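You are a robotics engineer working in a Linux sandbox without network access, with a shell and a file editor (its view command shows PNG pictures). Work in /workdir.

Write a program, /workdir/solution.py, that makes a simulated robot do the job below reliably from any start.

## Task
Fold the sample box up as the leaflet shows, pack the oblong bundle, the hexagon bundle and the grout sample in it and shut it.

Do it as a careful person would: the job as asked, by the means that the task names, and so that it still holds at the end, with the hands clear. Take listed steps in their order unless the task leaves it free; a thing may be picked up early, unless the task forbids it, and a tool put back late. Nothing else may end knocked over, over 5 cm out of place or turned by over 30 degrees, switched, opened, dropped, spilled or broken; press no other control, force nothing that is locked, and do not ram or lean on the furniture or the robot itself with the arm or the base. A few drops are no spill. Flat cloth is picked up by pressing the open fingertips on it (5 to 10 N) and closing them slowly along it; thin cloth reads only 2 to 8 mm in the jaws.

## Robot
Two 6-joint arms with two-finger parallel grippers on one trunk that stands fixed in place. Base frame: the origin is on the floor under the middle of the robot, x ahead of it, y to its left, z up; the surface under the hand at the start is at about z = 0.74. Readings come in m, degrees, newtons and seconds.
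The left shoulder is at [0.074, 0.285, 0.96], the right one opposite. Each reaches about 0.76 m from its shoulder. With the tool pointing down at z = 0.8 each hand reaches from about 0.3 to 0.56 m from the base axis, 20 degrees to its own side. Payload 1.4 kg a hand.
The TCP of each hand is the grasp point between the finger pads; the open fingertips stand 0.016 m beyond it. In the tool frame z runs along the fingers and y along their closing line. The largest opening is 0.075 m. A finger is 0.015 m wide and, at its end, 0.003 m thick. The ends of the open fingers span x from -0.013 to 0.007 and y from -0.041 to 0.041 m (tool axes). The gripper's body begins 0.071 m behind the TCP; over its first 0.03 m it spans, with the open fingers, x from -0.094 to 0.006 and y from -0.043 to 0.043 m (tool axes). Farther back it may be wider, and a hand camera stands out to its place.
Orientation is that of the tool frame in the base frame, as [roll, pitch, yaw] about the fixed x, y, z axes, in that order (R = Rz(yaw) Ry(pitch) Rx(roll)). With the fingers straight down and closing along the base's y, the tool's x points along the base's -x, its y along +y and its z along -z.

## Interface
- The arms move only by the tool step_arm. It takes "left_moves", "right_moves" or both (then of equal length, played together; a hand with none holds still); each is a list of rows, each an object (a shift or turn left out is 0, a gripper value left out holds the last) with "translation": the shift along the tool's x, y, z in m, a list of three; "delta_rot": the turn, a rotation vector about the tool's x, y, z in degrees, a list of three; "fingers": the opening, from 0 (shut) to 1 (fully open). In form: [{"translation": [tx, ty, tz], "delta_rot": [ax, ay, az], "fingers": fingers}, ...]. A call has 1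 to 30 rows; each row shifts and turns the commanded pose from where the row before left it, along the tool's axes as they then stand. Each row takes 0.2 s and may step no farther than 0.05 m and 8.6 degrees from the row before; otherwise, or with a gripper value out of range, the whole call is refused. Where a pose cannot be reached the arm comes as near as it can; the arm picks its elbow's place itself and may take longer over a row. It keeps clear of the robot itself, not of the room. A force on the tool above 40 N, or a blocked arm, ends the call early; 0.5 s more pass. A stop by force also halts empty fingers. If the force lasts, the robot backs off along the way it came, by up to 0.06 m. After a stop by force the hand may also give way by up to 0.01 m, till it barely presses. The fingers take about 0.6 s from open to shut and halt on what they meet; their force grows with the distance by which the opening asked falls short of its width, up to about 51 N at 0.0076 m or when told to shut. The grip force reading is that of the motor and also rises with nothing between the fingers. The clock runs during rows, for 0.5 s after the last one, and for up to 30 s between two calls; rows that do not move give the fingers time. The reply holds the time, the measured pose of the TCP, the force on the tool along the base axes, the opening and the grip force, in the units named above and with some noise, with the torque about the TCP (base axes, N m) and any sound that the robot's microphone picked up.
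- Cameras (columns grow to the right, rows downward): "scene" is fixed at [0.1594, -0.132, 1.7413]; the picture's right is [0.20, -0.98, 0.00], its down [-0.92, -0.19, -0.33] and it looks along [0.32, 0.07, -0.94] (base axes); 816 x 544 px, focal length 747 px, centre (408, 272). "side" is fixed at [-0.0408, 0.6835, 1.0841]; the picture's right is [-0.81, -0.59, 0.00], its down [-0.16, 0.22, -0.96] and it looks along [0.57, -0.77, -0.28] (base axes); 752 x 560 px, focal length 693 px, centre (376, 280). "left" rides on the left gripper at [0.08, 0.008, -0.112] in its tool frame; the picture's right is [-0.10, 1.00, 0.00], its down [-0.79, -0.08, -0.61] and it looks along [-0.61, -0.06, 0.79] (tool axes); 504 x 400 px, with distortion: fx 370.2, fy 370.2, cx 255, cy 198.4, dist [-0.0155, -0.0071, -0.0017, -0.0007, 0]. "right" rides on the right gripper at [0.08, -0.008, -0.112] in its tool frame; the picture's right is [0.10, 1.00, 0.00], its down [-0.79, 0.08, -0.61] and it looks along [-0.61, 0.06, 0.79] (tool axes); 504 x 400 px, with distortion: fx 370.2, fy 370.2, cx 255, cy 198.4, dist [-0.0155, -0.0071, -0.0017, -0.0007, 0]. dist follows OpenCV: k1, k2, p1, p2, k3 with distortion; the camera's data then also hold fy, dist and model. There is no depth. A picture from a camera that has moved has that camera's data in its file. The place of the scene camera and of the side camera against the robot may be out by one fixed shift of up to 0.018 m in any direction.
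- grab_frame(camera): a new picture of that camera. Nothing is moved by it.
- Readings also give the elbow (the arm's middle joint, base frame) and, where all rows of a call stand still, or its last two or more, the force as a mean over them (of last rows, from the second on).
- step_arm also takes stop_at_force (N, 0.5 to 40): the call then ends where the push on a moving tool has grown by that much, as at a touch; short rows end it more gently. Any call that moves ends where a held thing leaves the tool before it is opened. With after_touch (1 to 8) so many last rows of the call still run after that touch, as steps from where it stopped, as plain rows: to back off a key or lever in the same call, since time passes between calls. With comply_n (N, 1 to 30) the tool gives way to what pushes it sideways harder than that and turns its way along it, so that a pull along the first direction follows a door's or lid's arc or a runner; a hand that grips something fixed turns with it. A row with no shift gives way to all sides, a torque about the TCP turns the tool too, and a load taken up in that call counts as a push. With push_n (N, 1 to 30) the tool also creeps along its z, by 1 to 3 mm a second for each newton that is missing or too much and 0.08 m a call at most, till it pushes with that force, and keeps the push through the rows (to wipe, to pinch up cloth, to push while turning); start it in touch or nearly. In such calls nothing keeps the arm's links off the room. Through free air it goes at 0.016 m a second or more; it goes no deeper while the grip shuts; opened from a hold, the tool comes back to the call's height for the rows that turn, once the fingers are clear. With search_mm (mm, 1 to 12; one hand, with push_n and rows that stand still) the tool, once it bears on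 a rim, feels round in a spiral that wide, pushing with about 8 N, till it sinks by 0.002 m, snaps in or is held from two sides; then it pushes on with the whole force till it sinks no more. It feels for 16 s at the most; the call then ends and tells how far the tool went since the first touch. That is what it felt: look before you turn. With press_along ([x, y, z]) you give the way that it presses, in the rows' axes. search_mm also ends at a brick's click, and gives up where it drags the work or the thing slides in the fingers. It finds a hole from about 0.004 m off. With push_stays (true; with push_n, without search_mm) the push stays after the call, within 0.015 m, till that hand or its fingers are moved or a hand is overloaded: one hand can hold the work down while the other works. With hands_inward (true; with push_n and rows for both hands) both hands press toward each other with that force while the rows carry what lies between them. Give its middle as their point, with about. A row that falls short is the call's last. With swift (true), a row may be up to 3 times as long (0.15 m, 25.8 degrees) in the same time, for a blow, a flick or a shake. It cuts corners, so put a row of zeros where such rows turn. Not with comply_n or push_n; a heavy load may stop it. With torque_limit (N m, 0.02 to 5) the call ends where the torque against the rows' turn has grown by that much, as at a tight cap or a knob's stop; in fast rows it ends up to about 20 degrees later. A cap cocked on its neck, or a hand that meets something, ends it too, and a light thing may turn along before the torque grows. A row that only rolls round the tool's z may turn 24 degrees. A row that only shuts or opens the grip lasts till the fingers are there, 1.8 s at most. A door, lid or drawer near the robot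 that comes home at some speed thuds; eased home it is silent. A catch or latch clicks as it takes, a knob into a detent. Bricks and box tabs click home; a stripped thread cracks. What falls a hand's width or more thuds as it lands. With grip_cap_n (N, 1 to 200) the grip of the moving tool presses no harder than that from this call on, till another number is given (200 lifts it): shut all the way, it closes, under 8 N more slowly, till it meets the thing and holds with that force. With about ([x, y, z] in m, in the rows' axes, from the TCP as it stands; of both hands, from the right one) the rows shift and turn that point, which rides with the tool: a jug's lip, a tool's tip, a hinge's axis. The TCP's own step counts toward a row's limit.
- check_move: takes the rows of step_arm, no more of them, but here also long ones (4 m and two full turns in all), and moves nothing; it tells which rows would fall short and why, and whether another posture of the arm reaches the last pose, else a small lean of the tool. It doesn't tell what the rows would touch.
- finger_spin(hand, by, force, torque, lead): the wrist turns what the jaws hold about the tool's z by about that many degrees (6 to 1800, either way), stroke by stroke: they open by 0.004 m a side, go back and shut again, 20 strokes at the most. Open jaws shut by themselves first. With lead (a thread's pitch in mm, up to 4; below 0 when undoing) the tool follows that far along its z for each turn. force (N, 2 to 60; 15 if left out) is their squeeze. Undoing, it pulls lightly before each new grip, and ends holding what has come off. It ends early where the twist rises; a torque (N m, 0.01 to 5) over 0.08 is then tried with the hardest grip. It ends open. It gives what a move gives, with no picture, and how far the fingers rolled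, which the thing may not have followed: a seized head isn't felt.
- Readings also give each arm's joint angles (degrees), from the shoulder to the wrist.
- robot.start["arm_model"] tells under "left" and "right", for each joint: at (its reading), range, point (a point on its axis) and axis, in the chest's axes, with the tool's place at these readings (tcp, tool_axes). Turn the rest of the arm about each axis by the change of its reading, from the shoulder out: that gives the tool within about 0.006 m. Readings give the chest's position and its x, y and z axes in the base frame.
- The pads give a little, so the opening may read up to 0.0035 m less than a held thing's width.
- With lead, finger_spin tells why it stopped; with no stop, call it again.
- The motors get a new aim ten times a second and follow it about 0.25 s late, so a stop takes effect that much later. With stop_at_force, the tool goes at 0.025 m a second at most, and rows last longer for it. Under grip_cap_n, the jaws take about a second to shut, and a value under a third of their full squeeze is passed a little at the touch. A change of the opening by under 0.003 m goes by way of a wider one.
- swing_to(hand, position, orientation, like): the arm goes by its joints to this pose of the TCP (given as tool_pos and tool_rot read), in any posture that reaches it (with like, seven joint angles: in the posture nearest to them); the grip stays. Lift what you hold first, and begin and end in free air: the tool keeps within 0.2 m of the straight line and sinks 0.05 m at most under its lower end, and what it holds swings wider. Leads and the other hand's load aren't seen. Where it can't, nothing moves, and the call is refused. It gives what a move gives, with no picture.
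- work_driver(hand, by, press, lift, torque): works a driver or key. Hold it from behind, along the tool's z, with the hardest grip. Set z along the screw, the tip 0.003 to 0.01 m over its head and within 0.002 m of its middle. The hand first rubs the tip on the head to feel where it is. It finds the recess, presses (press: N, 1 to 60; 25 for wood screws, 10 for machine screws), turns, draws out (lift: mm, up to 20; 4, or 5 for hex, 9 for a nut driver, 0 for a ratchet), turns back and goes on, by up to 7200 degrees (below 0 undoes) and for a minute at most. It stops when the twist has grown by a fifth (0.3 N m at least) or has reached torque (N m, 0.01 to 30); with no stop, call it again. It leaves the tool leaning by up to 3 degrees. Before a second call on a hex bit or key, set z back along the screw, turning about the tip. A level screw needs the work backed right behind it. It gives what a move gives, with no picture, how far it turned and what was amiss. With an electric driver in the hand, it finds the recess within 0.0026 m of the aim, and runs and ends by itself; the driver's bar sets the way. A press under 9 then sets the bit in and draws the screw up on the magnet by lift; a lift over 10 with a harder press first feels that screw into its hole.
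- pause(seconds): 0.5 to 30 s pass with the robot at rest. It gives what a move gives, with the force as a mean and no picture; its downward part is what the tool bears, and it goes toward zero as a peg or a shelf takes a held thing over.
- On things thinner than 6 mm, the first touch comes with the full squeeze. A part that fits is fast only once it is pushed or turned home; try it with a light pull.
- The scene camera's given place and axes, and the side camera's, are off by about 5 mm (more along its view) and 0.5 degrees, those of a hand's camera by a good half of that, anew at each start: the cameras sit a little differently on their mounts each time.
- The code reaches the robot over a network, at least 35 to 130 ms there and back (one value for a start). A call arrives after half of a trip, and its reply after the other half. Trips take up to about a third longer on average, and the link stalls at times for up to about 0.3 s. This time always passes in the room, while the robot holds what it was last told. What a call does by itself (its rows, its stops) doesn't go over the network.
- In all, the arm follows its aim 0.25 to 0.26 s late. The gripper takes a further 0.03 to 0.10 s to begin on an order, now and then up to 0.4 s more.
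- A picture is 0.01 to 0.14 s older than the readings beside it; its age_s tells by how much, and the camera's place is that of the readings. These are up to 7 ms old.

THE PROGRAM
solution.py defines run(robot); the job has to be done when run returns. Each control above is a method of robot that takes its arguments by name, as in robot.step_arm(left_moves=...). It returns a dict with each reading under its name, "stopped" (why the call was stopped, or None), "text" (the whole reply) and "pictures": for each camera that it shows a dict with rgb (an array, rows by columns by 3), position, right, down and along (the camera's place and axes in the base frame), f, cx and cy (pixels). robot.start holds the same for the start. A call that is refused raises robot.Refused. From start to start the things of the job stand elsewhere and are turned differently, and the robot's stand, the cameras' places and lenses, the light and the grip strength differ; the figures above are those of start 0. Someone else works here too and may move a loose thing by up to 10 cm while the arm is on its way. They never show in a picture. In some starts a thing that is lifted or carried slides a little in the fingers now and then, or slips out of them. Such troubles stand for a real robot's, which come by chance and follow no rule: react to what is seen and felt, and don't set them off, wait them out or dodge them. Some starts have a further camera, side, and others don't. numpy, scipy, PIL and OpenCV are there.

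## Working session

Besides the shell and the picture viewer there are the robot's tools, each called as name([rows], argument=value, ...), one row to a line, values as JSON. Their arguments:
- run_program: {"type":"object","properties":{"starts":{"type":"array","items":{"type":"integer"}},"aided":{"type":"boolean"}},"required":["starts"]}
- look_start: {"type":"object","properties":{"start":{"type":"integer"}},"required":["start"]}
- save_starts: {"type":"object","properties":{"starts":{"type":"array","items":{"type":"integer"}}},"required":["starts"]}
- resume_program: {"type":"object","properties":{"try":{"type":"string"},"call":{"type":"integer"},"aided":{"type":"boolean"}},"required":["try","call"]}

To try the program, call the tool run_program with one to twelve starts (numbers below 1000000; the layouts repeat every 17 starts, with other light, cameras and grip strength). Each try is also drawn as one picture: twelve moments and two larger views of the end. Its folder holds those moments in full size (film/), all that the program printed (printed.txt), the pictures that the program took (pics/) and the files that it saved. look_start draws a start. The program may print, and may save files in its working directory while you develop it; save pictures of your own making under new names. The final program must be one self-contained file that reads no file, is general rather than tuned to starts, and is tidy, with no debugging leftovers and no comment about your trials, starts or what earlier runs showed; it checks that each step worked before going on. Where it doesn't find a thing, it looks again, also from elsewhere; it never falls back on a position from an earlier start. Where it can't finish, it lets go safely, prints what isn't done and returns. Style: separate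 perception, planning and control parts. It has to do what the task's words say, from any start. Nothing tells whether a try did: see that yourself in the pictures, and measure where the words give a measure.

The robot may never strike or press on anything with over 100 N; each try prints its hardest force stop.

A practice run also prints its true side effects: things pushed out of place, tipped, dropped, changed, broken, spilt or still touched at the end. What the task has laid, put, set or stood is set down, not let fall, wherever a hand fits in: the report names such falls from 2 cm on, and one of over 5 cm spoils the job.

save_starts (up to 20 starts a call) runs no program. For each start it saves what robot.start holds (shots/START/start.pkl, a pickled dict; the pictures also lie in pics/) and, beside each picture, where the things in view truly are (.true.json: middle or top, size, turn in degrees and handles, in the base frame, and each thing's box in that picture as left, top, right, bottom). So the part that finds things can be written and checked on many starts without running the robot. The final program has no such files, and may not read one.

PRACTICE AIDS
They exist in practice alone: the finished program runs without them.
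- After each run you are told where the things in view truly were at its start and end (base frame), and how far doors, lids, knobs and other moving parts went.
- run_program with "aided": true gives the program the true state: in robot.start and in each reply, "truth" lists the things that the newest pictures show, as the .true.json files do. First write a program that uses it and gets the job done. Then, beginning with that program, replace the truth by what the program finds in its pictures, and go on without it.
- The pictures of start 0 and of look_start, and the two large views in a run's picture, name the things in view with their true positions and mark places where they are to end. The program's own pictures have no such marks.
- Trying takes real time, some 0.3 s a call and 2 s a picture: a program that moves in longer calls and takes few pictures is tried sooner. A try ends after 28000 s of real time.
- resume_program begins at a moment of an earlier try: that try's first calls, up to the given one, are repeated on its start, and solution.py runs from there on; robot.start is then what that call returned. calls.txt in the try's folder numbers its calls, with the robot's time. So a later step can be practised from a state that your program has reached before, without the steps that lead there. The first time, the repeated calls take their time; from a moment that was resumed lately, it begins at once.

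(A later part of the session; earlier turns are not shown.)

```bash
cd /workdir/dev; sed -n 1,400p plan.py
```

```text
# ----------------------------------------------------------------------------- planning: what is in the way

BASES = {"left": np.array([0.06, 0.3, 0.92]), "right": np.array([0.06, -0.3, 0.92])}
FINGER_BALLS = len(finger_balls(0))
HAND_BALLS = FINGER_BALLS + len(BODY)


def block(frame, low, high):
    """A box as six planes (normal, offset)."""
    normals = np.vstack([frame[:3, :3].T, -frame[:3, :3].T])
    return np.column_stack([normals, normals @ frame[:3, 3] + np.r_[high, -np.array(low)]])


TRUNK = block(np.eye(4), (-0.1, -0.45, 0), (0.172, 0.45, 0.895))


def gaps(balls, solids):
    """The least room between each set of balls (..., n, 4) and the solids."""
    if not len(solids):
        return np.ones(balls.shape[:-2])
    planes = np.float32(solids).transpose(1, 0, 2)
    centres = np.float32(balls[..., :3]).reshape(-1, 3)
    beyond = centres @ planes[0, :, :3].T - planes[0, :, 3]
    for plane in planes[1:]:
        np.maximum(beyond, centres @ plane[:, :3].T - plane[:, 3], out=beyond)
    return (beyond.min(1).reshape(balls.shape[:-1]) - balls[..., 3]).min(-1)


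def ball_gaps(sets, others):
    """The least room between each set of balls (..., n, 4) and other balls (m, 4)."""
    a, b = np.float32(sets).reshape(-1, 4), np.float32(others)
    square = (a[:, :3] ** 2).sum(1)[:, None] + (b[:, :3] ** 2).sum(1) - 2 * a[:, :3] @ b[:, :3].T
    return ((np.sqrt(np.maximum(square, 0)) - b[:, 3]).min(1) - a[:, 3]).reshape(sets.shape[:-1]).min(-1)


def shortfall(value, least, ample):
    """A cost that is 0 where the value is ample, 1 where it just does, and endless below."""
    return np.where(value < least, np.inf, np.clip((ample - value) / (ample - least), 0, 1) ** 2)


class Scene:
    """The arms, the table, the leaflet, the loose things and the box, as the planner takes them."""

    def __init__(self, arms, eye, table, leaflet, things, box, angles, whim=0):
        self.arms, self.eye, self.table, self.leaflet = arms, eye, table, leaflet
        self.things, self.box, self.angles, self.whim, self.loads = things, box, angles, whim, {}
        deep, wide, high = LEAFLET
        stand = block(leaflet, (0, -wide / 2 - 0.015, 0), (deep, wide / 2 + 0.015, high))
        for row, x in ((0, deep), (3, 0)):
            normal = leaflet[:3, :3] @ unit([high * np.sign(x - deep / 2), 0, deep / 2])
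            stand[row] = [*normal, normal @ apply(leaflet, [x, 0, 0])]
        corner = find_corner(table)
        self.walls = [block(corner, (-0.015, -2, -1), (2, 3, 2)), block(corner, (-3, -2, -1), (2, 0.02, 2))]
        self.fixed = [stand, block(np.eye(4), (-0.1, -0.45, 0.8), (0.172, 0.45, 0.895)), *self.walls]
        self.top = block(np.eye(4), (-1, -2, 0), (2, 2, TABLE))

    def but(self, **changes):
        other = copy.copy(self)
        other.__dict__.update(changes)
        return other

    def on_table(self, points):
        """How far inside the table's outline these points lie."""
        inward = unit(np.roll(self.table, -1, 0) - self.table)[:, ::-1] * [-1, 1]
        return (points[..., :2] @ inward.T - (inward * self.table).sum(1)).min(-1)

    def loose(self):
        """The things that are not in the box."""
        return {name: frame for name, frame in self.things.items()
                if np.abs(apply(inv(self.box), frame[:3, 3])[:2]).max() > 0.07}

    def solids(self, angles=None, touched=()):
        """The solids that the fingers must keep off, and those that they may touch."""
        frames = panel_frames({**self.angles, **(angles or {})})
        parts = {name: block(self.box @ frames[name], [*ring.min(0), 0], [*ring.max(0), CARD])
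                 for name, (*_, ring) in PANELS.items()}
        parts.update({name: block(frame, -ITEMS[name] / 2, ITEMS[name] / 2) for name, frame in self.things.items()})
        flat = [name for name in frames if apply(frames[name], at_height(PANELS[name][3], 0))[:, 2].max() < 0.006]
        touched = {*touched, *(flat if "table" in touched else ())}
        parts["table"] = self.top
        return (self.fixed + [solid for name, solid in parts.items() if name not in touched],
                [solid for name, solid in parts.items() if name in touched])

    def balls(self, hand, tools, width):
        parts = [hand_balls(tools, width), arm_balls(self.arms[hand].inverse(tools)[2])]
        return np.concatenate(parts + ([carried(tools, self.loads[hand])] if hand in self.loads else []), 1)

    def room(self, hand, balls, angles=None, touched=()):
        """Room around the fingers and around the rest of the arm."""
        off, met = self.solids(angles, touched)
        trunk = np.concatenate([balls[:, HAND_BALLS:HAND_BALLS + 5], np.tile([*BASES[hand], 0.05], (len(balls), 1, 1))], 1)
        body = balls[:, FINGER_BALLS:HAND_BALLS]
        own = np.linalg.norm(body[:, :, None, :3] - trunk[:, None, :, :3], axis=3) - body[..., 3:] - trunk[:, None, :, 3]
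        rest = np.minimum(gaps(balls[:, FINGER_BALLS:], off + met), own.min((1, 2)) - 0.012)
        return gaps(balls[:, :FINGER_BALLS], off), rest


# ----------------------------------------------------------------------------- planning: choosing how to hold the hands

class Option:
    """One hand's way through a piece of work: its key poses in the box frame and what they were made from."""

    def __init__(self, hand, cost, keys, balls, made_of):
        self.hand, self.cost, self.keys, self.balls, self.made_of = hand, cost, keys, balls, made_of


def orientations(tilts, turns=16):
    """Tool axes for fingers that point down, leaning by these angles toward all sides."""
    around = [turn(Z, a) for a in np.arange(turns) * 360 / turns]
    leans = [side @ turn(Y, tilt) @ -Z for tilt in tilts for side in (around if tilt else around[:1])]
    return np.array([aim(along, side @ X) for along in leans for side in around])


def tool_poses(axes, tips, tip=(0, 0, TIP)):
    """Poses with these axes that put a point of the tool at these places."""
    T = np.zeros((*np.broadcast_shapes(axes.shape[:-2], tips.shape[:-1]), 4, 4))
    T[..., :3, :3], T[..., :3, 3], T[..., 3, 3] = axes, tips - axes @ np.array(tip, float), 1
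    return T


def raised(tools, by):
    return shifted(tools, by * Z)


def strain_cost(scene, hand, tools, press):
    """Pressing down needs a command far beyond the hand, which must stay in range and off the robot."""
    arm = scene.arms[hand]
    command = arm.strained(tools, -press * Z)
    way = np.linalg.norm(command[:, :3, 3] - tools[:, :3, 3], axis=1)
    angle = np.degrees(Rot.from_matrix(command[:, :3, :3] @ tools[:, :3, :3].transpose(0, 2, 1)).magnitude())
    room = gaps(carried(command, BODY), [TRUNK])
    return shortfall(-np.maximum(way / 0.125, angle / 23), -1, -0.6) + shortfall(room, 0.005, 0.02) + \
        shortfall(arm.inverse(command)[1], 1, 6)


def options(scene, keys, checks, cost, made_of, hands=HANDS, count=12, tried=260, press=0.0):
    """The best and unlike ones among many ways (n, k, 4, 4); checks tell each key's width, creases and contacts.
    After a failed try the scene's whim stirs the costs, so that the next one goes another way."""
    found = []
    cost = cost + 0.35 * min(scene.whim, 2) * np.random.default_rng(scene.whim).random(len(cost))
    for hand in hands:
        index = np.flatnonzero(np.isfinite(cost))
        tools = scene.box @ keys[index]
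        joints, margin, skeleton = scene.arms[hand].inverse(tools)
        joints, shape = joints.reshape(*tools.shape[:2], 6), tools.shape[:2]
        total = cost[index] + shortfall(margin.reshape(shape).min(1, initial=90), 5, 22)
        total[np.abs(np.diff(joints, axis=1)).max((1, 2), initial=0) > 100] = np.inf
        for k in (shape[1] - 1,) if press else ():
            able = np.isfinite(total)
            if able.any():
                total[able] += strain_cost(scene, hand, tools[able, k], press)
        marks = np.concatenate([tools[:, 1, :3, 3] + tools[:, 1, :3, :3] @ p for p in ([0.08, 0, -0.11], [-0.04, 0, -0.17])], 1)
        best = unlike(total, marks, tried, 0.03)
        if not len(best):
            continue
        balls, fingers, rest = [], [], []
        for k, (width, angles, touched) in enumerate(checks):
            balls.append(scene.balls(hand, tools[best, k], width))
            for values, value in zip((fingers, rest), scene.room(hand, balls[-1], angles, touched)):
                values.append(value)
        total = total[best] + shortfall(np.min(fingers, 0), 0.002, 0.012) + shortfall(np.min(rest, 0), 0.005, 0.025)
        found += [Option(hand, total[i], keys[index[best[i]]], np.concatenate([b[i] for b in balls]), made_of[index[best[i]]])
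                  for i in unlike(total, marks[best], count, 0.05)]
    return sorted(found, key=lambda option: option.cost)


def unlike(cost, marks, count, apart):
    cost, chosen = cost.copy(), []
    while len(chosen) < count and np.isfinite(cost).any():
        chosen.append(int(cost.argmin()))
        cost[((marks - marks[chosen[-1]]) ** 2).sum(1) < apart ** 2] = np.inf
    return np.array(chosen, int)


def best_alone(found):
    return min(((option.cost, option) for option in found), key=lambda plan: plan[0], default=(np.inf, None))


def best_pair(workers, holders, extra=lambda worker, holder: 0.0):
    """The worker and the holder that keep clear of each other at the least cost, with that cost."""
    best = (np.inf, None, None)
    for worker in workers:
        others = [(h, worker.cost + h.cost + extra(worker, h)) for h in holders if h.hand != worker.hand]
        others = [(holder, cost) for holder, cost in others if cost < best[0]]
        for first in range(0, len(others), 20):
            batch = [(holder, cost) for holder, cost in others[first:first + 20] if cost < best[0]]
            if batch:
                room = ball_gaps(np.array([holder.balls[::2] for holder, _ in batch]), worker.balls[::2])
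                for (holder, cost), penalty in zip(batch, 2 * shortfall(room, 0.022, 0.06)):
                    best = min(best, (cost + penalty, worker, holder), key=lambda pair: pair[0])
    return best


# ----------------------------------------------------------------------------- planning: folds

HOVER, JAWS, HOLD_PRESS, ROLL_PRESS, NIP_PRESS = 0.085, 0.03, 18.0, 23.0, 27.0
_up = np.arange(0, 60, 1.5)
_thick = 2.3 + 0.16 * _up + 0.21 * np.maximum(_up - 28, 0)
SHUT_FINGERS = np.vstack([np.column_stack([x, side * y, -_up]) for side in (-1, 1)
                          for x, y in ((6.3 + 0.04 * _up, _thick), (-6 - 0.78 * _up, 2.3 + 0.06 * _up))]) / 1000
LEANS = orientations((0, 8, 16, 24, 32, 40))
HOLDS = orientations((0, 12, 24, 36, 45), 12)


def tilt_of(axes):
    return np.degrees(np.arccos(np.clip(-axes[..., 2, 2], -1, 1)))


def leading(axes, way, up):
    """The point of the shut fingers, so far above their lowest, that lies farthest along this way."""
    points = np.einsum("nij,mj->nmi", axes, SHUT_FINGERS)
    height = points[..., 2] - points[..., 2].min(1, keepdims=True)
    pick = np.where(np.abs(height - up) < 0.0016, points @ way, -1).argmax(1)
    return points[np.arange(len(axes)), pick]


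class Fold:
    """A panel that is pushed round or pinched near a place on its free edge."""

    def __init__(self, crease, panel, edge, outward, places, depth=0.014, roll=29):
        self.crease, self.panel, self.places, self.depth, self.roll = crease, panel, places, depth, roll
        self.edge, self.outward = np.array([*edge, 0.0]), np.array([*outward, 0.0])
        self.along = np.abs(np.cross(self.outward, Z))
        self.family = [n for n, carried in zip(PANELS, EDGES.carried_by[crease]) if carried]

    def states(self, now, over, count):
        """The creases as the panel is pushed round; those between it and the pushed edge give a little."""
        start, between = now[self.crease], self.family[1:self.family.index(self.panel) + 1]
        return [{**now, self.crease: x, **{name: now[name] + 11 * min((x - start) / 15, 1) for name in between}}
                for x in np.linspace(start, over, count)]

    def corner(self, angles, place):
        return apply(panel_frames(angles)[self.panel], self.edge + np.multiply.outer(place, self.along))

    def at_edge(self, axes, angles, place, depth):
        """Fingertip places that bring the fingers' side against the edge, with their end this far below it."""
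        corner = self.corner(angles, place)
        return corner - (1 - self.along) * leading(axes, -self.outward, min(depth, max(corner[..., 2].min() - 0.001, 0)))

    def on_face(self, axes, angles, place, depth, tips=None):
        """Fingertip places that touch the outer face; or, for given places, how deep they would sink into it."""
        frame, ring = panel_frames(angles)[self.panel], PANELS[self.panel][3]
        spot = self.edge - depth * self.outward + np.multiply.outer(place, self.along) if tips is None else \
            apply(inv(frame), tips)
        points = np.einsum("nij,mj->nmi", frame[:3, :3].T @ axes, SHUT_FINGERS) + spot[:, None]
        over = ((points[..., :2] > ring.min(0) + 0.001) & (points[..., :2] < ring.max(0) - 0.001)).all(2)
        over &= (points - self.edge) @ self.outward < -0.001
        sunk = np.where(over, points[..., 2], -1).max(1)
        return apply(frame, spot - sunk[:, None] * Z) if tips is None else sunk

    def tips(self, axes, angles, place, depth):
        """Fingertip places that touch the panel without sliding on it as it turns."""
        face = self.on_face(axes, angles, place, depth)
        if (panel_frames(angles)[self.panel][:3, :3] @ self.outward) @ self.outward < -0.2:
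            return face
        edge = self.at_edge(axes, angles, place, depth)
        return np.where((self.on_face(axes, angles, place, depth, edge) > 0.001)[:, None], face, edge)

    def normal(self, angles):
        return panel_frames(angles)[self.panel][:3, 2]

    def ramp(self, axes):
        """By how many degrees the fingers' leading side slopes up under a low edge."""
        low, high = (leading(axes, -self.outward, up) for up in (0.006, 0.02))
        return np.degrees(np.arctan2((high - low) @ self.outward, 0.014))

    def push(self, angles, rest, ramp):
        """The force that holds the panel at these angles, no steeper than friction on the fingers allows."""
        way, steepest = self.normal(angles), np.radians(ramp + 20)
        if way[2] > np.sin(steepest):
            way = np.sin(steepest) * Z - np.cos(steepest) * self.outward
        frames, (_, point, axis, _) = panel_frames(angles), PANELS[self.crease]
        arm = apply(frames[self.panel], self.edge - self.depth / 2 * self.outward) - apply(frames[self.crease], [*point, 0])
        lever = np.cross(arm, way) @ frames[self.crease][:3, :3] @ axis
        return way * crease_moment(self.crease, angles[self.crease], rest) / max(lever, 0.02)


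FOLDS = {"flap": Fold("flap", "flap", (0, FLAP_END), (0, 1), (-0.045, 0, 0.045)),
         "front": Fold("front", "inner", (0, INNER_END), (0, -1), (-0.015, 0.015), 0.016, 34),
         "back": Fold("back", "lid", (0, FLAP_V + CARD / 2), (0, 1), (-0.05, 0, 0.05), 0.03)}
for _side, _s in (("near", -1), ("far", 1)):
    FOLDS[_side] = Fold(_side, _side, (_s * (HALF_U + WALL), 0), (_s, 0), (-0.055, 0, 0.055), 0.016)
    _name = _side + " wing"
    FOLDS[_name] = Fold(_name, _name, (_s * WING_END, 0), (_s, 0), (0.2, 0.225, 0.248), 0.012)
    for _name, _t in ((_side + " front ear", -1), (_side + " back ear", 1)):
        FOLDS[_name] = Fold(_name, _name, (_s * 0.141, 0), (_s, 0), (_t * 0.108, _t * 0.116))


def holders(scene, spots, states, workers):
    """Ways for the workers' other hand to press the box onto the table at one of these places."""
    hands = [hand for hand in HANDS if any(worker.hand != hand for worker in workers)]
    spots = at_height(spots, CARD)
    spots = spots[scene.on_table(apply(scene.box, spots)) > 0.02]
    axes, tips = np.repeat(HOLDS, len(spots), 0), np.tile(spots, (len(HOLDS), 1))
    lowest = np.repeat(np.einsum("nj,mj->nm", HOLDS[:, 2], SHUT_FINGERS).min(1), len(spots))
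    down = tool_poses(axes, tips - lowest[:, None] * Z)
    keys = np.stack([raised(down, HOVER)] + [down] * len(states), 1)
    checks = [(0, None, ())] + [(0, angles, ("table",)) for angles in states]
    found = options(scene, keys, checks, (tilt_of(axes) / 45) ** 2, tips, hands, count=90, tried=320, press=HOLD_PRESS)
    for option in found:
        strained = scene.arms[option.hand].strained(scene.box @ option.keys[1:2], -HOLD_PRESS * Z)
        option.balls = np.vstack([option.balls[:2 * len(option.balls) // len(checks)],
                                  scene.balls(option.hand, strained, 0)[0, FINGER_BALLS:]])
    return found


def straddling(axes, outward, inner_tips, roll, width):
    """Open hands across a crease, rolled inward about the fingertip that stands inside it."""
    axes = turn(np.cross(outward, Z), roll) @ axes
    inner = -np.sign(axes[..., 1] @ outward)[..., None] * axes[..., 1] * width / 2 + TIP * axes[..., 2]
    return tool_poses(axes, inner_tips + 0.0062 * np.abs(axes[..., 2:, 0]) * Z - inner, (0, 0, 0))


def plan_lift(scene, crease):
    """A hand that stands across the panel's crease, nips its cut edge and rolls it up.
    The nip holds best where the fingertip's square corner is its lowest and meets the edge first."""
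    fold = FOLDS[crease]
    stances = [(s, yaw, lean) for s in (-1, 1) for yaw in (8, 2, 15) for lean in (7, 13, 19, 25, 31, 0, -7, -14)]
    level = np.array([aim(-Z, s * fold.along - np.tan(np.radians(yaw)) * fold.outward) @ turn(Y, -lean) for s, yaw, lean in stances])
    places = np.linspace(fold.places[0], fold.places[-1], 5)
    axes = np.repeat(level, len(places), 0)
    tips = fold.edge + (0.006 - OPEN) * fold.outward + np.outer(np.tile(places, len(level)), fold.along) + CARD * Z
    keys = np.stack([straddling(axes, fold.outward, tips, roll, OPEN) for roll in (-3, -3, fold.roll / 2, fold.roll)], 1)
    keys[:, 0, 2, 3] += HOVER
    cost = np.repeat([(lean / 30) ** 2 + abs(yaw - 8) / 20 + 0.9 * (lean <= 0) for _, yaw, lean in stances], len(places))
    cost += shortfall(scene.on_table(apply(scene.box, tips)), 0.015, 0.03)
    checks = [(OPEN, None, ())] + [(OPEN, None, ["table", *fold.family])] * 3
    return best_alone(options(scene, keys, checks, cost, tips, count=1, press=NIP_PRESS - 2))


def grid(us, vs):
    return np.array([(u, v) for u in us for v in vs])


def pushers(scene, fold, states):
    """Shut hands that push a panel through these states."""
    cost = (tilt_of(LEANS) / 45) ** 2 + shortfall(fold.ramp(LEANS), -12, 14)
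    leans, cost = LEANS[np.isfinite(cost)], cost[np.isfinite(cost)]
    axes, place = np.repeat(leans, len(fold.places), 0), np.tile(fold.places, len(leans))
    tips = np.stack([fold.tips(axes, state, place, fold.depth) for state in states], 1)
    start = tips[:, 0] + 0.012 * fold.outward
    keys = tool_poses(axes[:, None], np.concatenate([start[:, None], start[:, None], tips], 1))
    keys[:, 0, 2, 3] += np.maximum(HOVER - start[:, 2], 0.04)
    checks = [(0, None, ())] + [(0, state, ["table", *fold.family]) for state in states[:1] + states]
    return options(scene, keys, checks, np.repeat(cost, len(fold.places)), place)


def plan_fold(scene, crease, states):
    """A worker that pushes the panel through these states, and a holder."""
    fold = FOLDS[crease]
    workers = pushers(scene, fold, states)
    if "wing" in crease or crease == "flap":
        spots = grid((-0.048, -0.02, 0.02, 0.048), (0.178, 0.2, 0.225))
    else:
        spots = grid((-0.05, -0.025, 0, 0.025, 0.05), (-0.042, -0.03) if crease == "back" else (-0.055, -0.025, 0, 0.03, 0.06))
    spots = spots[((at_height(spots, 0) - fold.edge) @ fold.outward > -0.18) | (crease in ("front", "back"))]
    held = holders(scene, spots, [states[0], states[len(states) // 2], states[-1]], workers)
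    return best_pair(workers, held, lambda worker, holder: 2 * float(
        shortfall(-abs(holder.made_of @ fold.along - worker.made_of), -0.065, -0.01)))


def is_flat(angles, crease):
    """Whether a panel's edge lies too low for a finger to get under it."""
    return FOLDS[crease].corner(angles, 0.0)[2] < 0.0115


def folding_cost(scene, crease, over):
    lift = plan_lift(scene, crease)[0] if is_flat(scene.angles, crease) else 0.0
    lifted = {**scene.angles, crease: max(scene.angles[crease], 14)}
    return lift + plan_fold(scene, crease, FOLDS[crease].states(lifted, over, 5))[0] if np.isfinite(lift) else lift


def pinching(axes, frame, spot):
    """Tool poses that hold a panel's spot between the fingertips, with these axes in the flat blank."""
    return frame @ tool_poses(axes, spot + CARD / 2 * Z)


def plan_pinch(scene, crease, states, jaws=JAWS, twist=np.eye(4), shifts=(), pitches=range(-36, 37, 9), count=12):
    """Hands that come down over a standing panel, perhaps askew, and hold it through these states or shifts of the box."""
    fold, depth = FOLDS[crease], 0.02
    grips = np.array([aim(-fold.outward, s * fold.along) @ turn(Y, pitch) for s in (-1, 1) for pitch in pitches])
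    axes, place = np.repeat(grips, len(fold.places), 0), np.tile(fold.places, len(grips))
    spots = fold.edge - depth * fold.outward + np.outer(place, fold.along)
    first, *frames = [panel_frames({**scene.angles, **state})[fold.panel] for state in [{}] + states]
    keys = np.stack([pinching(axes, first @ twist, spots + out * fold.outward) for out in (depth + 0.025, 0)] +
                    [pinching(axes, frame, spots) for frame in frames + [shift @ first for shift in shifts]], 1)
    met = [crease] + [name for name in fold.family if scene.angles[name] < 20]
    checks = [(jaws, None, ()), (jaws, None, met)] + [(CARD, state, met) for state in states]
    checks += [(JAWS, None, PANELS)] * len(shifts)
    return options(scene, keys, checks, (axes[:, :, 2] @ fold.along) ** 2, list(zip(axes, spots)), count=count)


def ear_states(ear, first, goal, count):
    """An ear swings round while its side leans out enough to keep it off the floor."""
    return [{ear: angle, PANELS[ear][0]: 87} for angle in np.linspace(first, goal, count)]


def plan_ear(scene, ear):
```

```bash
cd /workdir/dev; sed -n 401,731p plan.py
```

```text
    """A worker that pinches an ear and turns it, a holder, how far ahead of the ear the jaws start, and their goal."""
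    fold, best = FOLDS[ear], (np.inf, None, None, 0, 0)
    spots = grid((-0.05, 0, 0.05), (-0.165, -0.11, -0.055, 0, 0.055, 0.11, 0.165))
    for goal, lead in ((150, 0), (150, 22), (150, 44), (135, 22)):
        dearer = lead / 60 + (150 - goal) / 12
        states = ear_states(ear, scene.angles[ear] + lead, goal, 5)
        twist = about(fold.edge + np.mean(fold.places) * fold.along + CARD / 2 * Z, PANELS[ear][2], lead)
        workers = plan_pinch(scene, ear, states, ear_jaws(lead), twist, pitches=range(-20, 21, 5))
        if workers and workers[0].cost + dearer < best[0]:
            cost, worker, holder = best_pair(workers, holders(scene, spots, states[::2], workers), lambda worker, holder: float(
                shortfall(-np.linalg.norm(holder.made_of[:2] - worker.keys[4][:2, 3]), -0.35, -0.15)))
            best = min(best, (cost + dearer, worker, holder, lead, goal), key=lambda plan: plan[0])
    return best


def ear_jaws(lead):
    return JAWS + 0.0007 * lead


def plan_slide(scene, goal):
    """A hand that pinches a standing wall and slides the box to this pose."""
    shifts = [inv(scene.box) @ blend(scene.box, goal, share) for share in (0.5, 1)]
    return best_alone(option for wall in ("near", "far") if scene.angles[wall] > 55
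                      for option in plan_pinch(scene, wall, [{}], shifts=shifts, count=1))


def lifting_states(now, count):
    """The lid is lifted by its flap, which opens a little so that the hand need not lean so far."""
    return [{**now, "back": now["back"] + (44 - now["back"]) * share, "lid": now["lid"] + 10 * min(3 * share, 1),
             "flap": now["flap"] - 10 * share} for share in np.linspace(0, 1, count)]


def plan_lid_lift(scene):
    """A worker that pinches the flap and lifts the lid by it, and a holder."""
    states = lifting_states(scene.angles, 3)
    workers = plan_pinch(scene, "flap", states)
    return best_pair(workers, holders(scene, grid((-0.04, 0, 0.04), (-0.02, 0.015, 0.05)), states[::2], workers),
                     lambda worker, holder: 6 * (0.05 - holder.made_of[1]))


def shutting_states(now, count):
    """The back wall comes upright, then the lid goes down."""
    first = FOLDS["back"].states(now, 90, count)
    return first + [{**first[-1], "lid": angle} for angle in np.linspace(first[-1]["lid"], 90, 2 * count)[1:]]


def plan_shut(scene):
    """A worker that pushes the lid shut, and a holder that stands against the front wall."""
    states, wall = shutting_states(scene.angles, 2), Fold("front", "front", (0, TOP_V), (0, -1), (-0.05, 0, 0.05))
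    axes, place = np.repeat(HOLDS, len(wall.places), 0), np.tile(wall.places, len(HOLDS))
    against = tool_poses(axes, wall.on_face(axes, scene.angles, place, 0.018))
    apart = shifted(against, -0.012 * Y)
    checks = [(0, None, ()), (0, None, ())] + [(0, state, CHAIN) for state in states[-2:]]
    stops = options(scene, np.stack([raised(apart, 0.05), apart, against, against], 1), checks, (tilt_of(axes) / 60) ** 2,
                    place, count=60)
    return best_pair(pushers(scene, FOLDS["back"], states), stops,
                     lambda worker, holder: float(shortfall(-abs(holder.made_of - worker.made_of), -0.11, -0.02)))


CHAIN = ("front", "top", "inner")
ROLL_LEAN, RAIL, ROLL = 22, np.array([-0.09, 0, -0.07]), {"near": 0.019, "rail": True}
PRESSING = ((65, 14, 12), (80, 18, 13), (90, 22, 14), (90, 45, 15), (90, 68, 17))
# The creases' angles, the hand's lean, the slack of its outer finger, and how far the inner one has slid on.
TUCKING = (((89, 85, 20), 22, 0.014, 0), ((89, 85, 36), 22, 0.006, 0.15), ((89, 84, 50), 20, 0.001, 0.37),
           ((90, 83, 62), 14, 0, 0.63), ((90, 82, 74), 8, 0, 0.85), ((90, 81, 88), 2, 0, 1), ((90, 80, 98), 0, 0, 1))


def roll_stations(level, place, start):
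    """Stations (poses, opening, force, creases): the leading fingertip presses the inner wall over the ears, close to
    its crease so that the top strip bends first, then slides down it while the other finger backs the front wall."""
    fold, first, tucking = FOLDS["front"], [start[name] for name in CHAIN], []
    curled, upright = start["inner"] > 45, level @ turn(Y, -20 * ROLL["rail"])
    near = 0.03 if curled else ROLL["near"]
    for angles, lean, slack, slid in TUCKING:
        state, reach = {**start, **dict(zip(CHAIN, angles))}, near + slid * (0.038 - near)
        frames, closing, slope = panel_frames(state), turn(X, lean) @ Y, np.radians(sum(angles) - 180)
        tips = apply(frames["inner"], [0, INNER_V - reach, 0] + np.outer(place, X))
        from_knee, normal = tips[0] - apply(frames["front"], [0, TOP_V, 0]), frames["front"][:3, 2]
        width = max(from_knee @ closing, from_knee @ normal / (closing @ normal)) + slack * (not curled)
        force = np.array([0, 2.5 - 2 * slid, -0.22 / reach * (np.cos(slope) + 0.5 * np.sin(slope))])
        axes = upright @ turn(Y, 14 * slid * ROLL["rail"])
        tucking.append((straddling(axes, fold.outward, tips, -lean, width), width, force, state))
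    leaning, width, leading = turn(X, ROLL_LEAN) @ upright, OPEN if curled else tucking[0][1], []
    aside = np.sign(leaning[:, 1:2, 1]) * leaning[:, :, 1] * width / 2
    if curled:
        for share in np.linspace(0, 1, 5):
            state = {**start, "front": start["front"] + share * (90 - start["front"])}
            frame = panel_frames(state)["front"]
            tips = apply(frame, [0, TOP_V + 0.012, 0] + np.outer(place, X))
            tips[:, 1] = np.minimum(tips[:, 1], apply(frame, [0, TOP_V, 0])[1] + 0.002)
            leading.append((tool_poses(leaning, tips + aside), width, 4.5 * share * Y, state))
        return leading + [station for station in tucking if sum(station[3][name] for name in CHAIN) > 100 + sum(first[1:])]
    for angles in (first, *(angles for angles in PRESSING if sum(angles) > sum(first) + 6)):
        state = {**start, **dict(zip(CHAIN, angles))}
        force = (fold.normal(state) - 0.2 * Z + 0.15 * Y) * np.clip((sum(angles) - sum(first)) / 12, 0, 0.2 / (near + 0.007))
        force *= np.clip((sum(angles) - 60) / 85, 0.45, 1)
        tips = fold.on_face(leaning, state, place, INNER_V - INNER_END - near)
        leading.append((tool_poses(leaning, tips - aside), width, force, state))
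    return leading + tucking


def bearing(level, place):
    """Hands that straddle the rolled wall with their body's rail on its ridge."""
    rail = np.outer(place + level[:, 0] @ (RAIL - TIP * Z), X) + [0, -EAR_V, WALL + CARD]
    return tool_poses(level, rail, RAIL)


def plan_roll(scene):
    """A worker that rolls the front wall and ends up bearing on its ridge, and a holder."""
    fold = FOLDS["front"]
    stances = [(s, pitch, s * place) for s in (-1, 1) for pitch in (21, 24, 27) for place in (0.04, 0.05, 0.06)] if ROLL["rail"] else \
        [(s, pitch, place) for s in (-1, 1) for pitch in range(-35, 15, 7) for place in (-0.015, 0, 0.015)]
    level = np.array([aim(-Z, s * X) @ turn(Y, pitch) for s, pitch, _ in stances])
    place = np.array([place for *_, place in stances])
    stations = roll_stations(level, place, scene.angles)
    stations = [stations[i] for i in (0, 0, 2, 4, 6, -4, -1, -1)]
    keys = np.stack([tools for tools, *_ in stations], 1)
    if ROLL["rail"]:
        keys[:, -1] = bearing(level, place)
    keys[:, :, :3, 3] += [(0, -0.034, 0.045), (0, -0.014, 0), NONE, NONE, NONE, 0.005 * Z, 0.015 * Z, 0.04 * Z]
    touched = [*fold.family, "near front ear", "far front ear"]
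    checks = [(stations[0][1], None, ())] + [(width, state, touched) for _, width, _, state in stations[1:]]
    workers = options(scene, keys, checks, (tilt_of(level) / 60) ** 2, list(zip(level, place)), press=ROLL_PRESS)
    spots = grid((-0.045, -0.02, 0, 0.02, 0.045), (0.02, 0.04, 0.055))
    held = holders(scene, spots, [stations[1][3], stations[4][3]], workers)
    return best_pair(workers, held, lambda worker, holder: float(shortfall(-abs(holder.made_of[0] - worker.made_of[1]), -0.11, -0.03)))


# ----------------------------------------------------------------------------- planning: where the box is to stand

STANDS = np.array([(x, y, yaw) for x in np.arange(0.29, 0.48, 0.02) for y in np.arange(-0.16, 0.21, 0.03)
                   for yaw in range(-30, 61, 10)])
STAND_SCALE = np.array([1.6, 1.0, 0.0035])
# Stands (x, y, yaw) at which both arms reach a piece of work well; the search for one begins near them.
HANDY = {"near": [(0.41, 0.02, 20), (0.39, 0.03, 40)], "far": [(0.33, 0.02, 20), (0.36, 0.03, 40), (0.33, 0.02, -15)],
         "near front ear": [(0.37, 0.02, 10), (0.4, 0.03, 40)], "far front ear": [(0.36, 0.0, 5), (0.35, -0.08, 35)],
         "near back ear": [(0.38, 0.03, 0), (0.43, 0.06, 20)], "far back ear": [(0.37, 0.04, 5), (0.38, 0.07, 20)],
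         "front": [(0.38, 0.01, 0), (0.35, 0.05, 20), (0.39, 0.0, 40)], "roll": [(0.36, -0.02, 5), (0.34, -0.02, 20)],
         "near wing": [(0.43, -0.07, 0), (0.39, -0.14, -10)], "far wing": [(0.41, -0.05, 20), (0.43, 0.0, 40)],
         "flap": [(0.4, -0.06, 0), (0.42, -0.04, 20)], "lid": [(0.39, 0.0, 0), (0.39, 0.02, -15)],
         "back": [(0.41, 0.0, 20), (0.42, -0.1, 40)], "shut": [(0.39, -0.03, 15)], "pack": [(0.38, -0.04, 20)]}


def standing(stands):
    stands = np.atleast_2d(stands)
    return tool_poses(Rot.from_euler("z", stands[:, 2:], degrees=True).as_matrix(), at_height(stands[:, :2], TABLE), (0, 0, 0))


def stand_of(box):
    return np.array([*box[:2, 3], rotvec(box[:3, :3])[2]])


def free_slides(scene, goals):
    """Which of these stands the box reaches in a straight slide, well on the table and clear of all that is on it."""
    frames = np.array(list(panel_frames(scene.angles).values()))[EDGES.panel[::5]]
    rim = np.einsum("nij,nj->ni", frames[:, :3, :3], at_height(EDGES.point[::5], CARD)) + frames[:, :3, 3]
    feet = at_height(np.vstack([oblong(0.15, 0.13), [(0, 0.2 * (scene.angles["back"] < 10))]]), 0)
    solids = scene.fixed + [block(frame, -ITEMS[name] / 2, ITEMS[name] / 2) for name, frame in scene.loose().items()]

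    def rooms(stands):
        edge = carried(standing(stands), at_height(rim, 0.002))
        borne = scene.on_table(carried(standing(stands), at_height(feet, 0))).min(1)
        return np.stack([gaps(edge, solids), borne, edge[..., 0].min(1) - 0.06], 1)

    here = stand_of(scene.box)
    free = np.flatnonzero((rooms(goals) > 0.018).all(1))
    for share in (0.12, 0.25, 0.4, 0.6, 0.8):
        free = free[(rooms(here + share * (goals[free] - here)) > np.minimum(rooms(here) - 0.002, 0.014)).all(1)] if len(free) else free
    return np.isin(np.arange(len(goals)), free)


def plan_stand(scene, work, cost_of, good, tried=16):
    """The stand to slide the box to for a piece of work, or None if it does as well where it is."""
    best = (cost_of(scene), None)
    if best[0] < good + 0.5 or max(scene.angles["near"], scene.angles["far"]) < 55:
        return None
    apart = lambda stand: np.linalg.norm((STANDS - stand) * STAND_SCALE, axis=1)
    order = np.min([apart(stand) + 0.02 * k for k, stand in enumerate(HANDY[work])], 0) + 0.12 * apart(stand_of(scene.box))
    order[~free_slides(scene, STANDS)] = np.inf
    for k, stand in enumerate(STANDS[unlike(order, STANDS * STAND_SCALE, tried, 0.045)]):
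        cost = cost_of(scene.but(box=standing(stand)[0]))
        if cost + 0.5 < best[0]:
            best = (cost + 0.5, stand)
        if best[0] < good + 0.5 + 0.12 * k:
            break
    return best[1]


# ----------------------------------------------------------------------------- planning: the loose things

GRIP_TURNS = {"oblong bundle": 2, "hexagon bundle": 6, "grout sample": 18}
SLOT_V = {"oblong bundle": 0.01, "hexagon bundle": 0.04, "grout sample": -0.023}
WORK_MIDDLE = np.array([0.38, 0.0])


def grasps(name):
    """Open hands around a thing, in its own frame, and what each costs."""
    count, height = GRIP_TURNS[name], ITEMS[name][2]
    axes = np.array([turn(Z, 360 * k / count) @ turn(X, roll) @ aim(-Z, X) @ turn(Y, pitch)
                     for k in range(count) for pitch in range(-49, 36, 7) for roll in (-8, 0, 8)])
    tips = np.outer(0.005 + np.abs(axes[:, 2, :2]) @ [0.0062, OPEN / 2], Z)
    middle = axes @ [-0.39, 0, -1]
    tips -= middle * [1, 1, 0] * (0.55 * height - tips[:, 2:]) / middle[:, 2:]
    return tool_poses(axes, tips - height / 2 * Z), (tilt_of(axes) / 50) ** 2 + 6 * np.abs(axes[:, 2, 1])


def drawn_back(tools):
    return raised(tools @ pose(p=-0.03 * Z), 0.025)


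def plan_carry(scene, name, goals, dear, height):
    """A hand that picks a thing up, and its way of setting it down at the best of these poses (in the box frame)."""
    holds, cost = grasps(name)
    tools = inv(scene.box) @ scene.things[name] @ holds
    checks = [(OPEN, None, ()), (OPEN, None, ("table", name))]
    best, ajar = (np.inf, None, None), ITEMS[name][1] + 0.009
    for pick in options(scene, np.stack([drawn_back(tools), tools], 1), checks, cost, holds, count=10):
        if pick.cost < best[0]:
            down = goals @ pick.made_of
            keys = np.stack([raised(down, height), raised(down, 0.03), down], 1)
            clear = [(ajar, None, (name,))] * 2 + [(ajar, None, ("table", name))]
            cost, put = best_alone(options(scene, keys, clear, dear, goals, [pick.hand], count=1, tried=60))
            best = min(best, (pick.cost + cost, pick, put), key=lambda plan: plan[0])
    return best


def plan_parking(scene, name):
    """Carry a thing out of the way of the folding, to where a hand can take it straight from above."""
    spots = GRID[::6, ::6].reshape(-1, 3) + ITEMS[name][2] / 2 * Z
    others = scene.but(things={k: frame for k, frame in scene.things.items() if k != name})
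    reach = np.min([np.linalg.norm(spots[:, :2] - base[:2], axis=1) for base in BASES.values()], 0)
    radius = ITEMS[name][0] / 2
    cost = 3 * shortfall(np.linalg.norm(spots[:, :2] - WORK_MIDDLE, axis=1), 0.2, 0.46) + shortfall(-reach, -0.55, -0.43)
    cost += shortfall(reach, 0.25, 0.32) + shortfall(scene.on_table(spots), radius + 0.02, radius + 0.08) + (spots[:, 1] > 0)
    cost += shortfall(gaps(at_height(spots, radius)[:, None], others.solids()[0][:-1]), 0.02, 0.06)
    cost += shortfall(gaps(at_height(spots, 0)[:, None], scene.walls), 0.07, 0.11)
    index = unlike(cost, spots, 8, 0.05)
    if not len(index):
        return np.inf, None, None
    goals = np.array([pose(turn(Z, yaw), spots[i]) for i in index for yaw in range(0, 360, 20)])
    return plan_carry(scene, name, inv(scene.box) @ goals, np.repeat(cost[index], 18), 0.045)


def plan_packing(scene, name):
    """Carry a thing into the box: the oblong bundle along one side, the two others along the other one."""
    packed = [apply(inv(scene.box), frame[:3, 3])[0] * (1 if (k == name or "oblong bundle" not in (k, name)) else -1)
              for k, frame in scene.things.items() if k != name and k not in scene.loose()]
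    yaws = (90, 270) if name == "oblong bundle" else range(0, 360, 10)
    goals = np.array([pose(turn(Z, yaw), [0.036 * side, SLOT_V[name], CARD + ITEMS[name][2] / 2])
                      for side in (np.sign(packed[:1]) if packed else (-1, 1)) for yaw in yaws])
    return plan_carry(scene, name, goals, np.zeros(len(goals)), 0.075)


# ----------------------------------------------------------------------------- planning: looking, and ways through free air

OUTLOOKS = np.array([turn(Z, azimuth) @ turn(Y, elevation) @ aim(X, -Y) @ turn(Z, roll) for azimuth in range(0, 360, 15)
                     for elevation in (28, 40, 52, 66, 80) for roll in (-50, -25, 0, 25, 50)])


def plan_watch(scene, hand, mount, target, now, avoid=None, distance=0.33):
    """A pose from which the hand's camera sees the target, clear of other balls and of the scene camera's view;
    failing that, one in which the hand is just out of the way."""
    scales, own = np.repeat([0.8, 1.0, 1.25, 1.5, 1.8], len(OUTLOOKS)), np.sign(BASES[hand][1])
    axes = np.tile(OUTLOOKS, (5, 1, 1))
    watching = tool_poses(axes, target - distance * scales[:, None] * axes[:, :, 2], (0, 0, 0)) @ inv(mount)
    resting = np.array([pose(turn(Z, yaw) @ aim(-Z, -X), (x, own * y, z)) for yaw in (-45, 0, 45) for x in (0.26, 0.33, 0.4)
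                        for y in (0.2, 0.27, 0.34, 0.45, 0.55) for z in (0.9, 1.0, 1.08)])
    sight = np.array([[*(target + s * (scene.eye - target)), 0.1 * (1 - s)] for s in np.arange(0.1, 0.6, 0.06)])
    for tools, cost in ((watching, np.abs(scales - 1)), (resting, 0.0)):
        joints, margin, skeleton = scene.arms[hand].inverse(tools)
        cost = cost + shortfall(margin, 8, 25) + np.abs(joints - scene.arms[hand].inverse(now)[0]).max(1) / 150
        cost += shortfall(tools[:, 2, 3] - TABLE, 0.075, 0.12) + (tilt_of(tools) / 60) ** 2
        cost += shortfall(tools[:, 0, 3], 0.22, 0.28) + shortfall(tools[:, 1, 3] * own, -0.02, 0.1)
        cost += shortfall(gaps(arm_balls(skeleton), scene.walls), 0.015, 0.03)
        index = unlike(cost, np.column_stack([(tools @ mount)[:, :3, 3], tools[:, :3, 3]]), 250, 0.05)
        if not len(index):
            continue
        balls = scene.balls(hand, tools[index], OPEN)
        cost = cost[index] + shortfall(np.minimum(*scene.room(hand, balls)), 0.015, 0.05)
        cost += np.clip(-ball_gaps(balls[:, FINGER_BALLS:], sight) / 0.1, 0, None)
        if avoid is not None:
            cost += 6 * shortfall(ball_gaps(balls[:, FINGER_BALLS - 8:], avoid[::2]), 0.04, 0.18)
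        if np.isfinite(cost.min()):
            return tools[index[cost.argmin()]]
    return None


def plan_travel(scene, now, goals, widths, random):
    """Some routes, each of equally long lists of poses, that take the hands to their goals clear of everything."""
    joints = {h: [scene.arms[h].inverse(T)[0][0] for T in (now[h], goals.get(h, now[h]))] for h in HANDS}

    def sample(ways):
        stations = [dict(zip(HANDS, pair)) for pair in zip(*(ways[h] for h in HANDS))]
        tools = {h: [now[h]] for h in HANDS}
        for a, b in zip(stations, stations[1:]):
            count = int(max(np.abs(a[h] - b[h]).max() for h in HANDS) / 5) + 1
            for h in HANDS:
                tools[h] += [scene.arms[h].forward(a[h] + (b[h] - a[h]) * (i + 1) / count) for i in range(count)]
        return {h: np.array(tools[h]) for h in HANDS}

    def room(tools):
        balls = {h: scene.balls(h, tools[h], widths[h]) for h in HANDS}
        between = np.array([ball_gaps(a[::2], b[::2]) for a, b in zip(*balls.values())]) - 0.025
        rooms = [between] + [value for h in HANDS for value in scene.room(h, balls[h])]
        return min((values - min(0.02, values[0] - 0.003, values[-1] - 0.003)).min() for values in rooms)

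    def detour(h, spread):
        a, b = joints[h]
        out = np.sign(BASES[h][1]) * np.sign(scene.arms[h].axis[0, 2])
        via = (a + b) / 2 + spread * (np.array([22 * out, -14, -2, 8, 0, 0]) + random.normal(size=6) * [18, 12, 14, 18, 20, 30])
        return np.clip(via, *(scene.arms[h].range + [10, -10]).T)

    tight, given = [], 0
    for attempt in range(120):
        (a, b), (c, d) = joints.values()
        if attempt < 3:
            ways = [([a, b], [c, d]), ([a, b, b], [c, c, d]), ([a, a, b], [c, d, d])][attempt]
        else:
            u, v = (detour(h, min(0.3 + attempt / 40, 1.5)) for h in HANDS)
            ways = [([a, u, b], [c, v, d]), ([a, u, u, b], [c, c, d, d]), ([a, a, b, b], [c, v, v, d]),
                    ([a, u, b], [c, (c + d) / 2, d]), ([a, (a + b) / 2, b], [c, v, d])][attempt % 5]
        tools = sample(dict(zip(HANDS, ways)))
        spare, route = room(tools), {h: list(tools[h][1:]) for h in HANDS}
        if spare >= 0:
            yield route
            given += 1
            if given == 6:
                return
        elif spare > -0.012:
            tight.append((spare, route))
    yield from (route for _, route in sorted(tight, key=lambda pair: -pair[0])[:4])
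```

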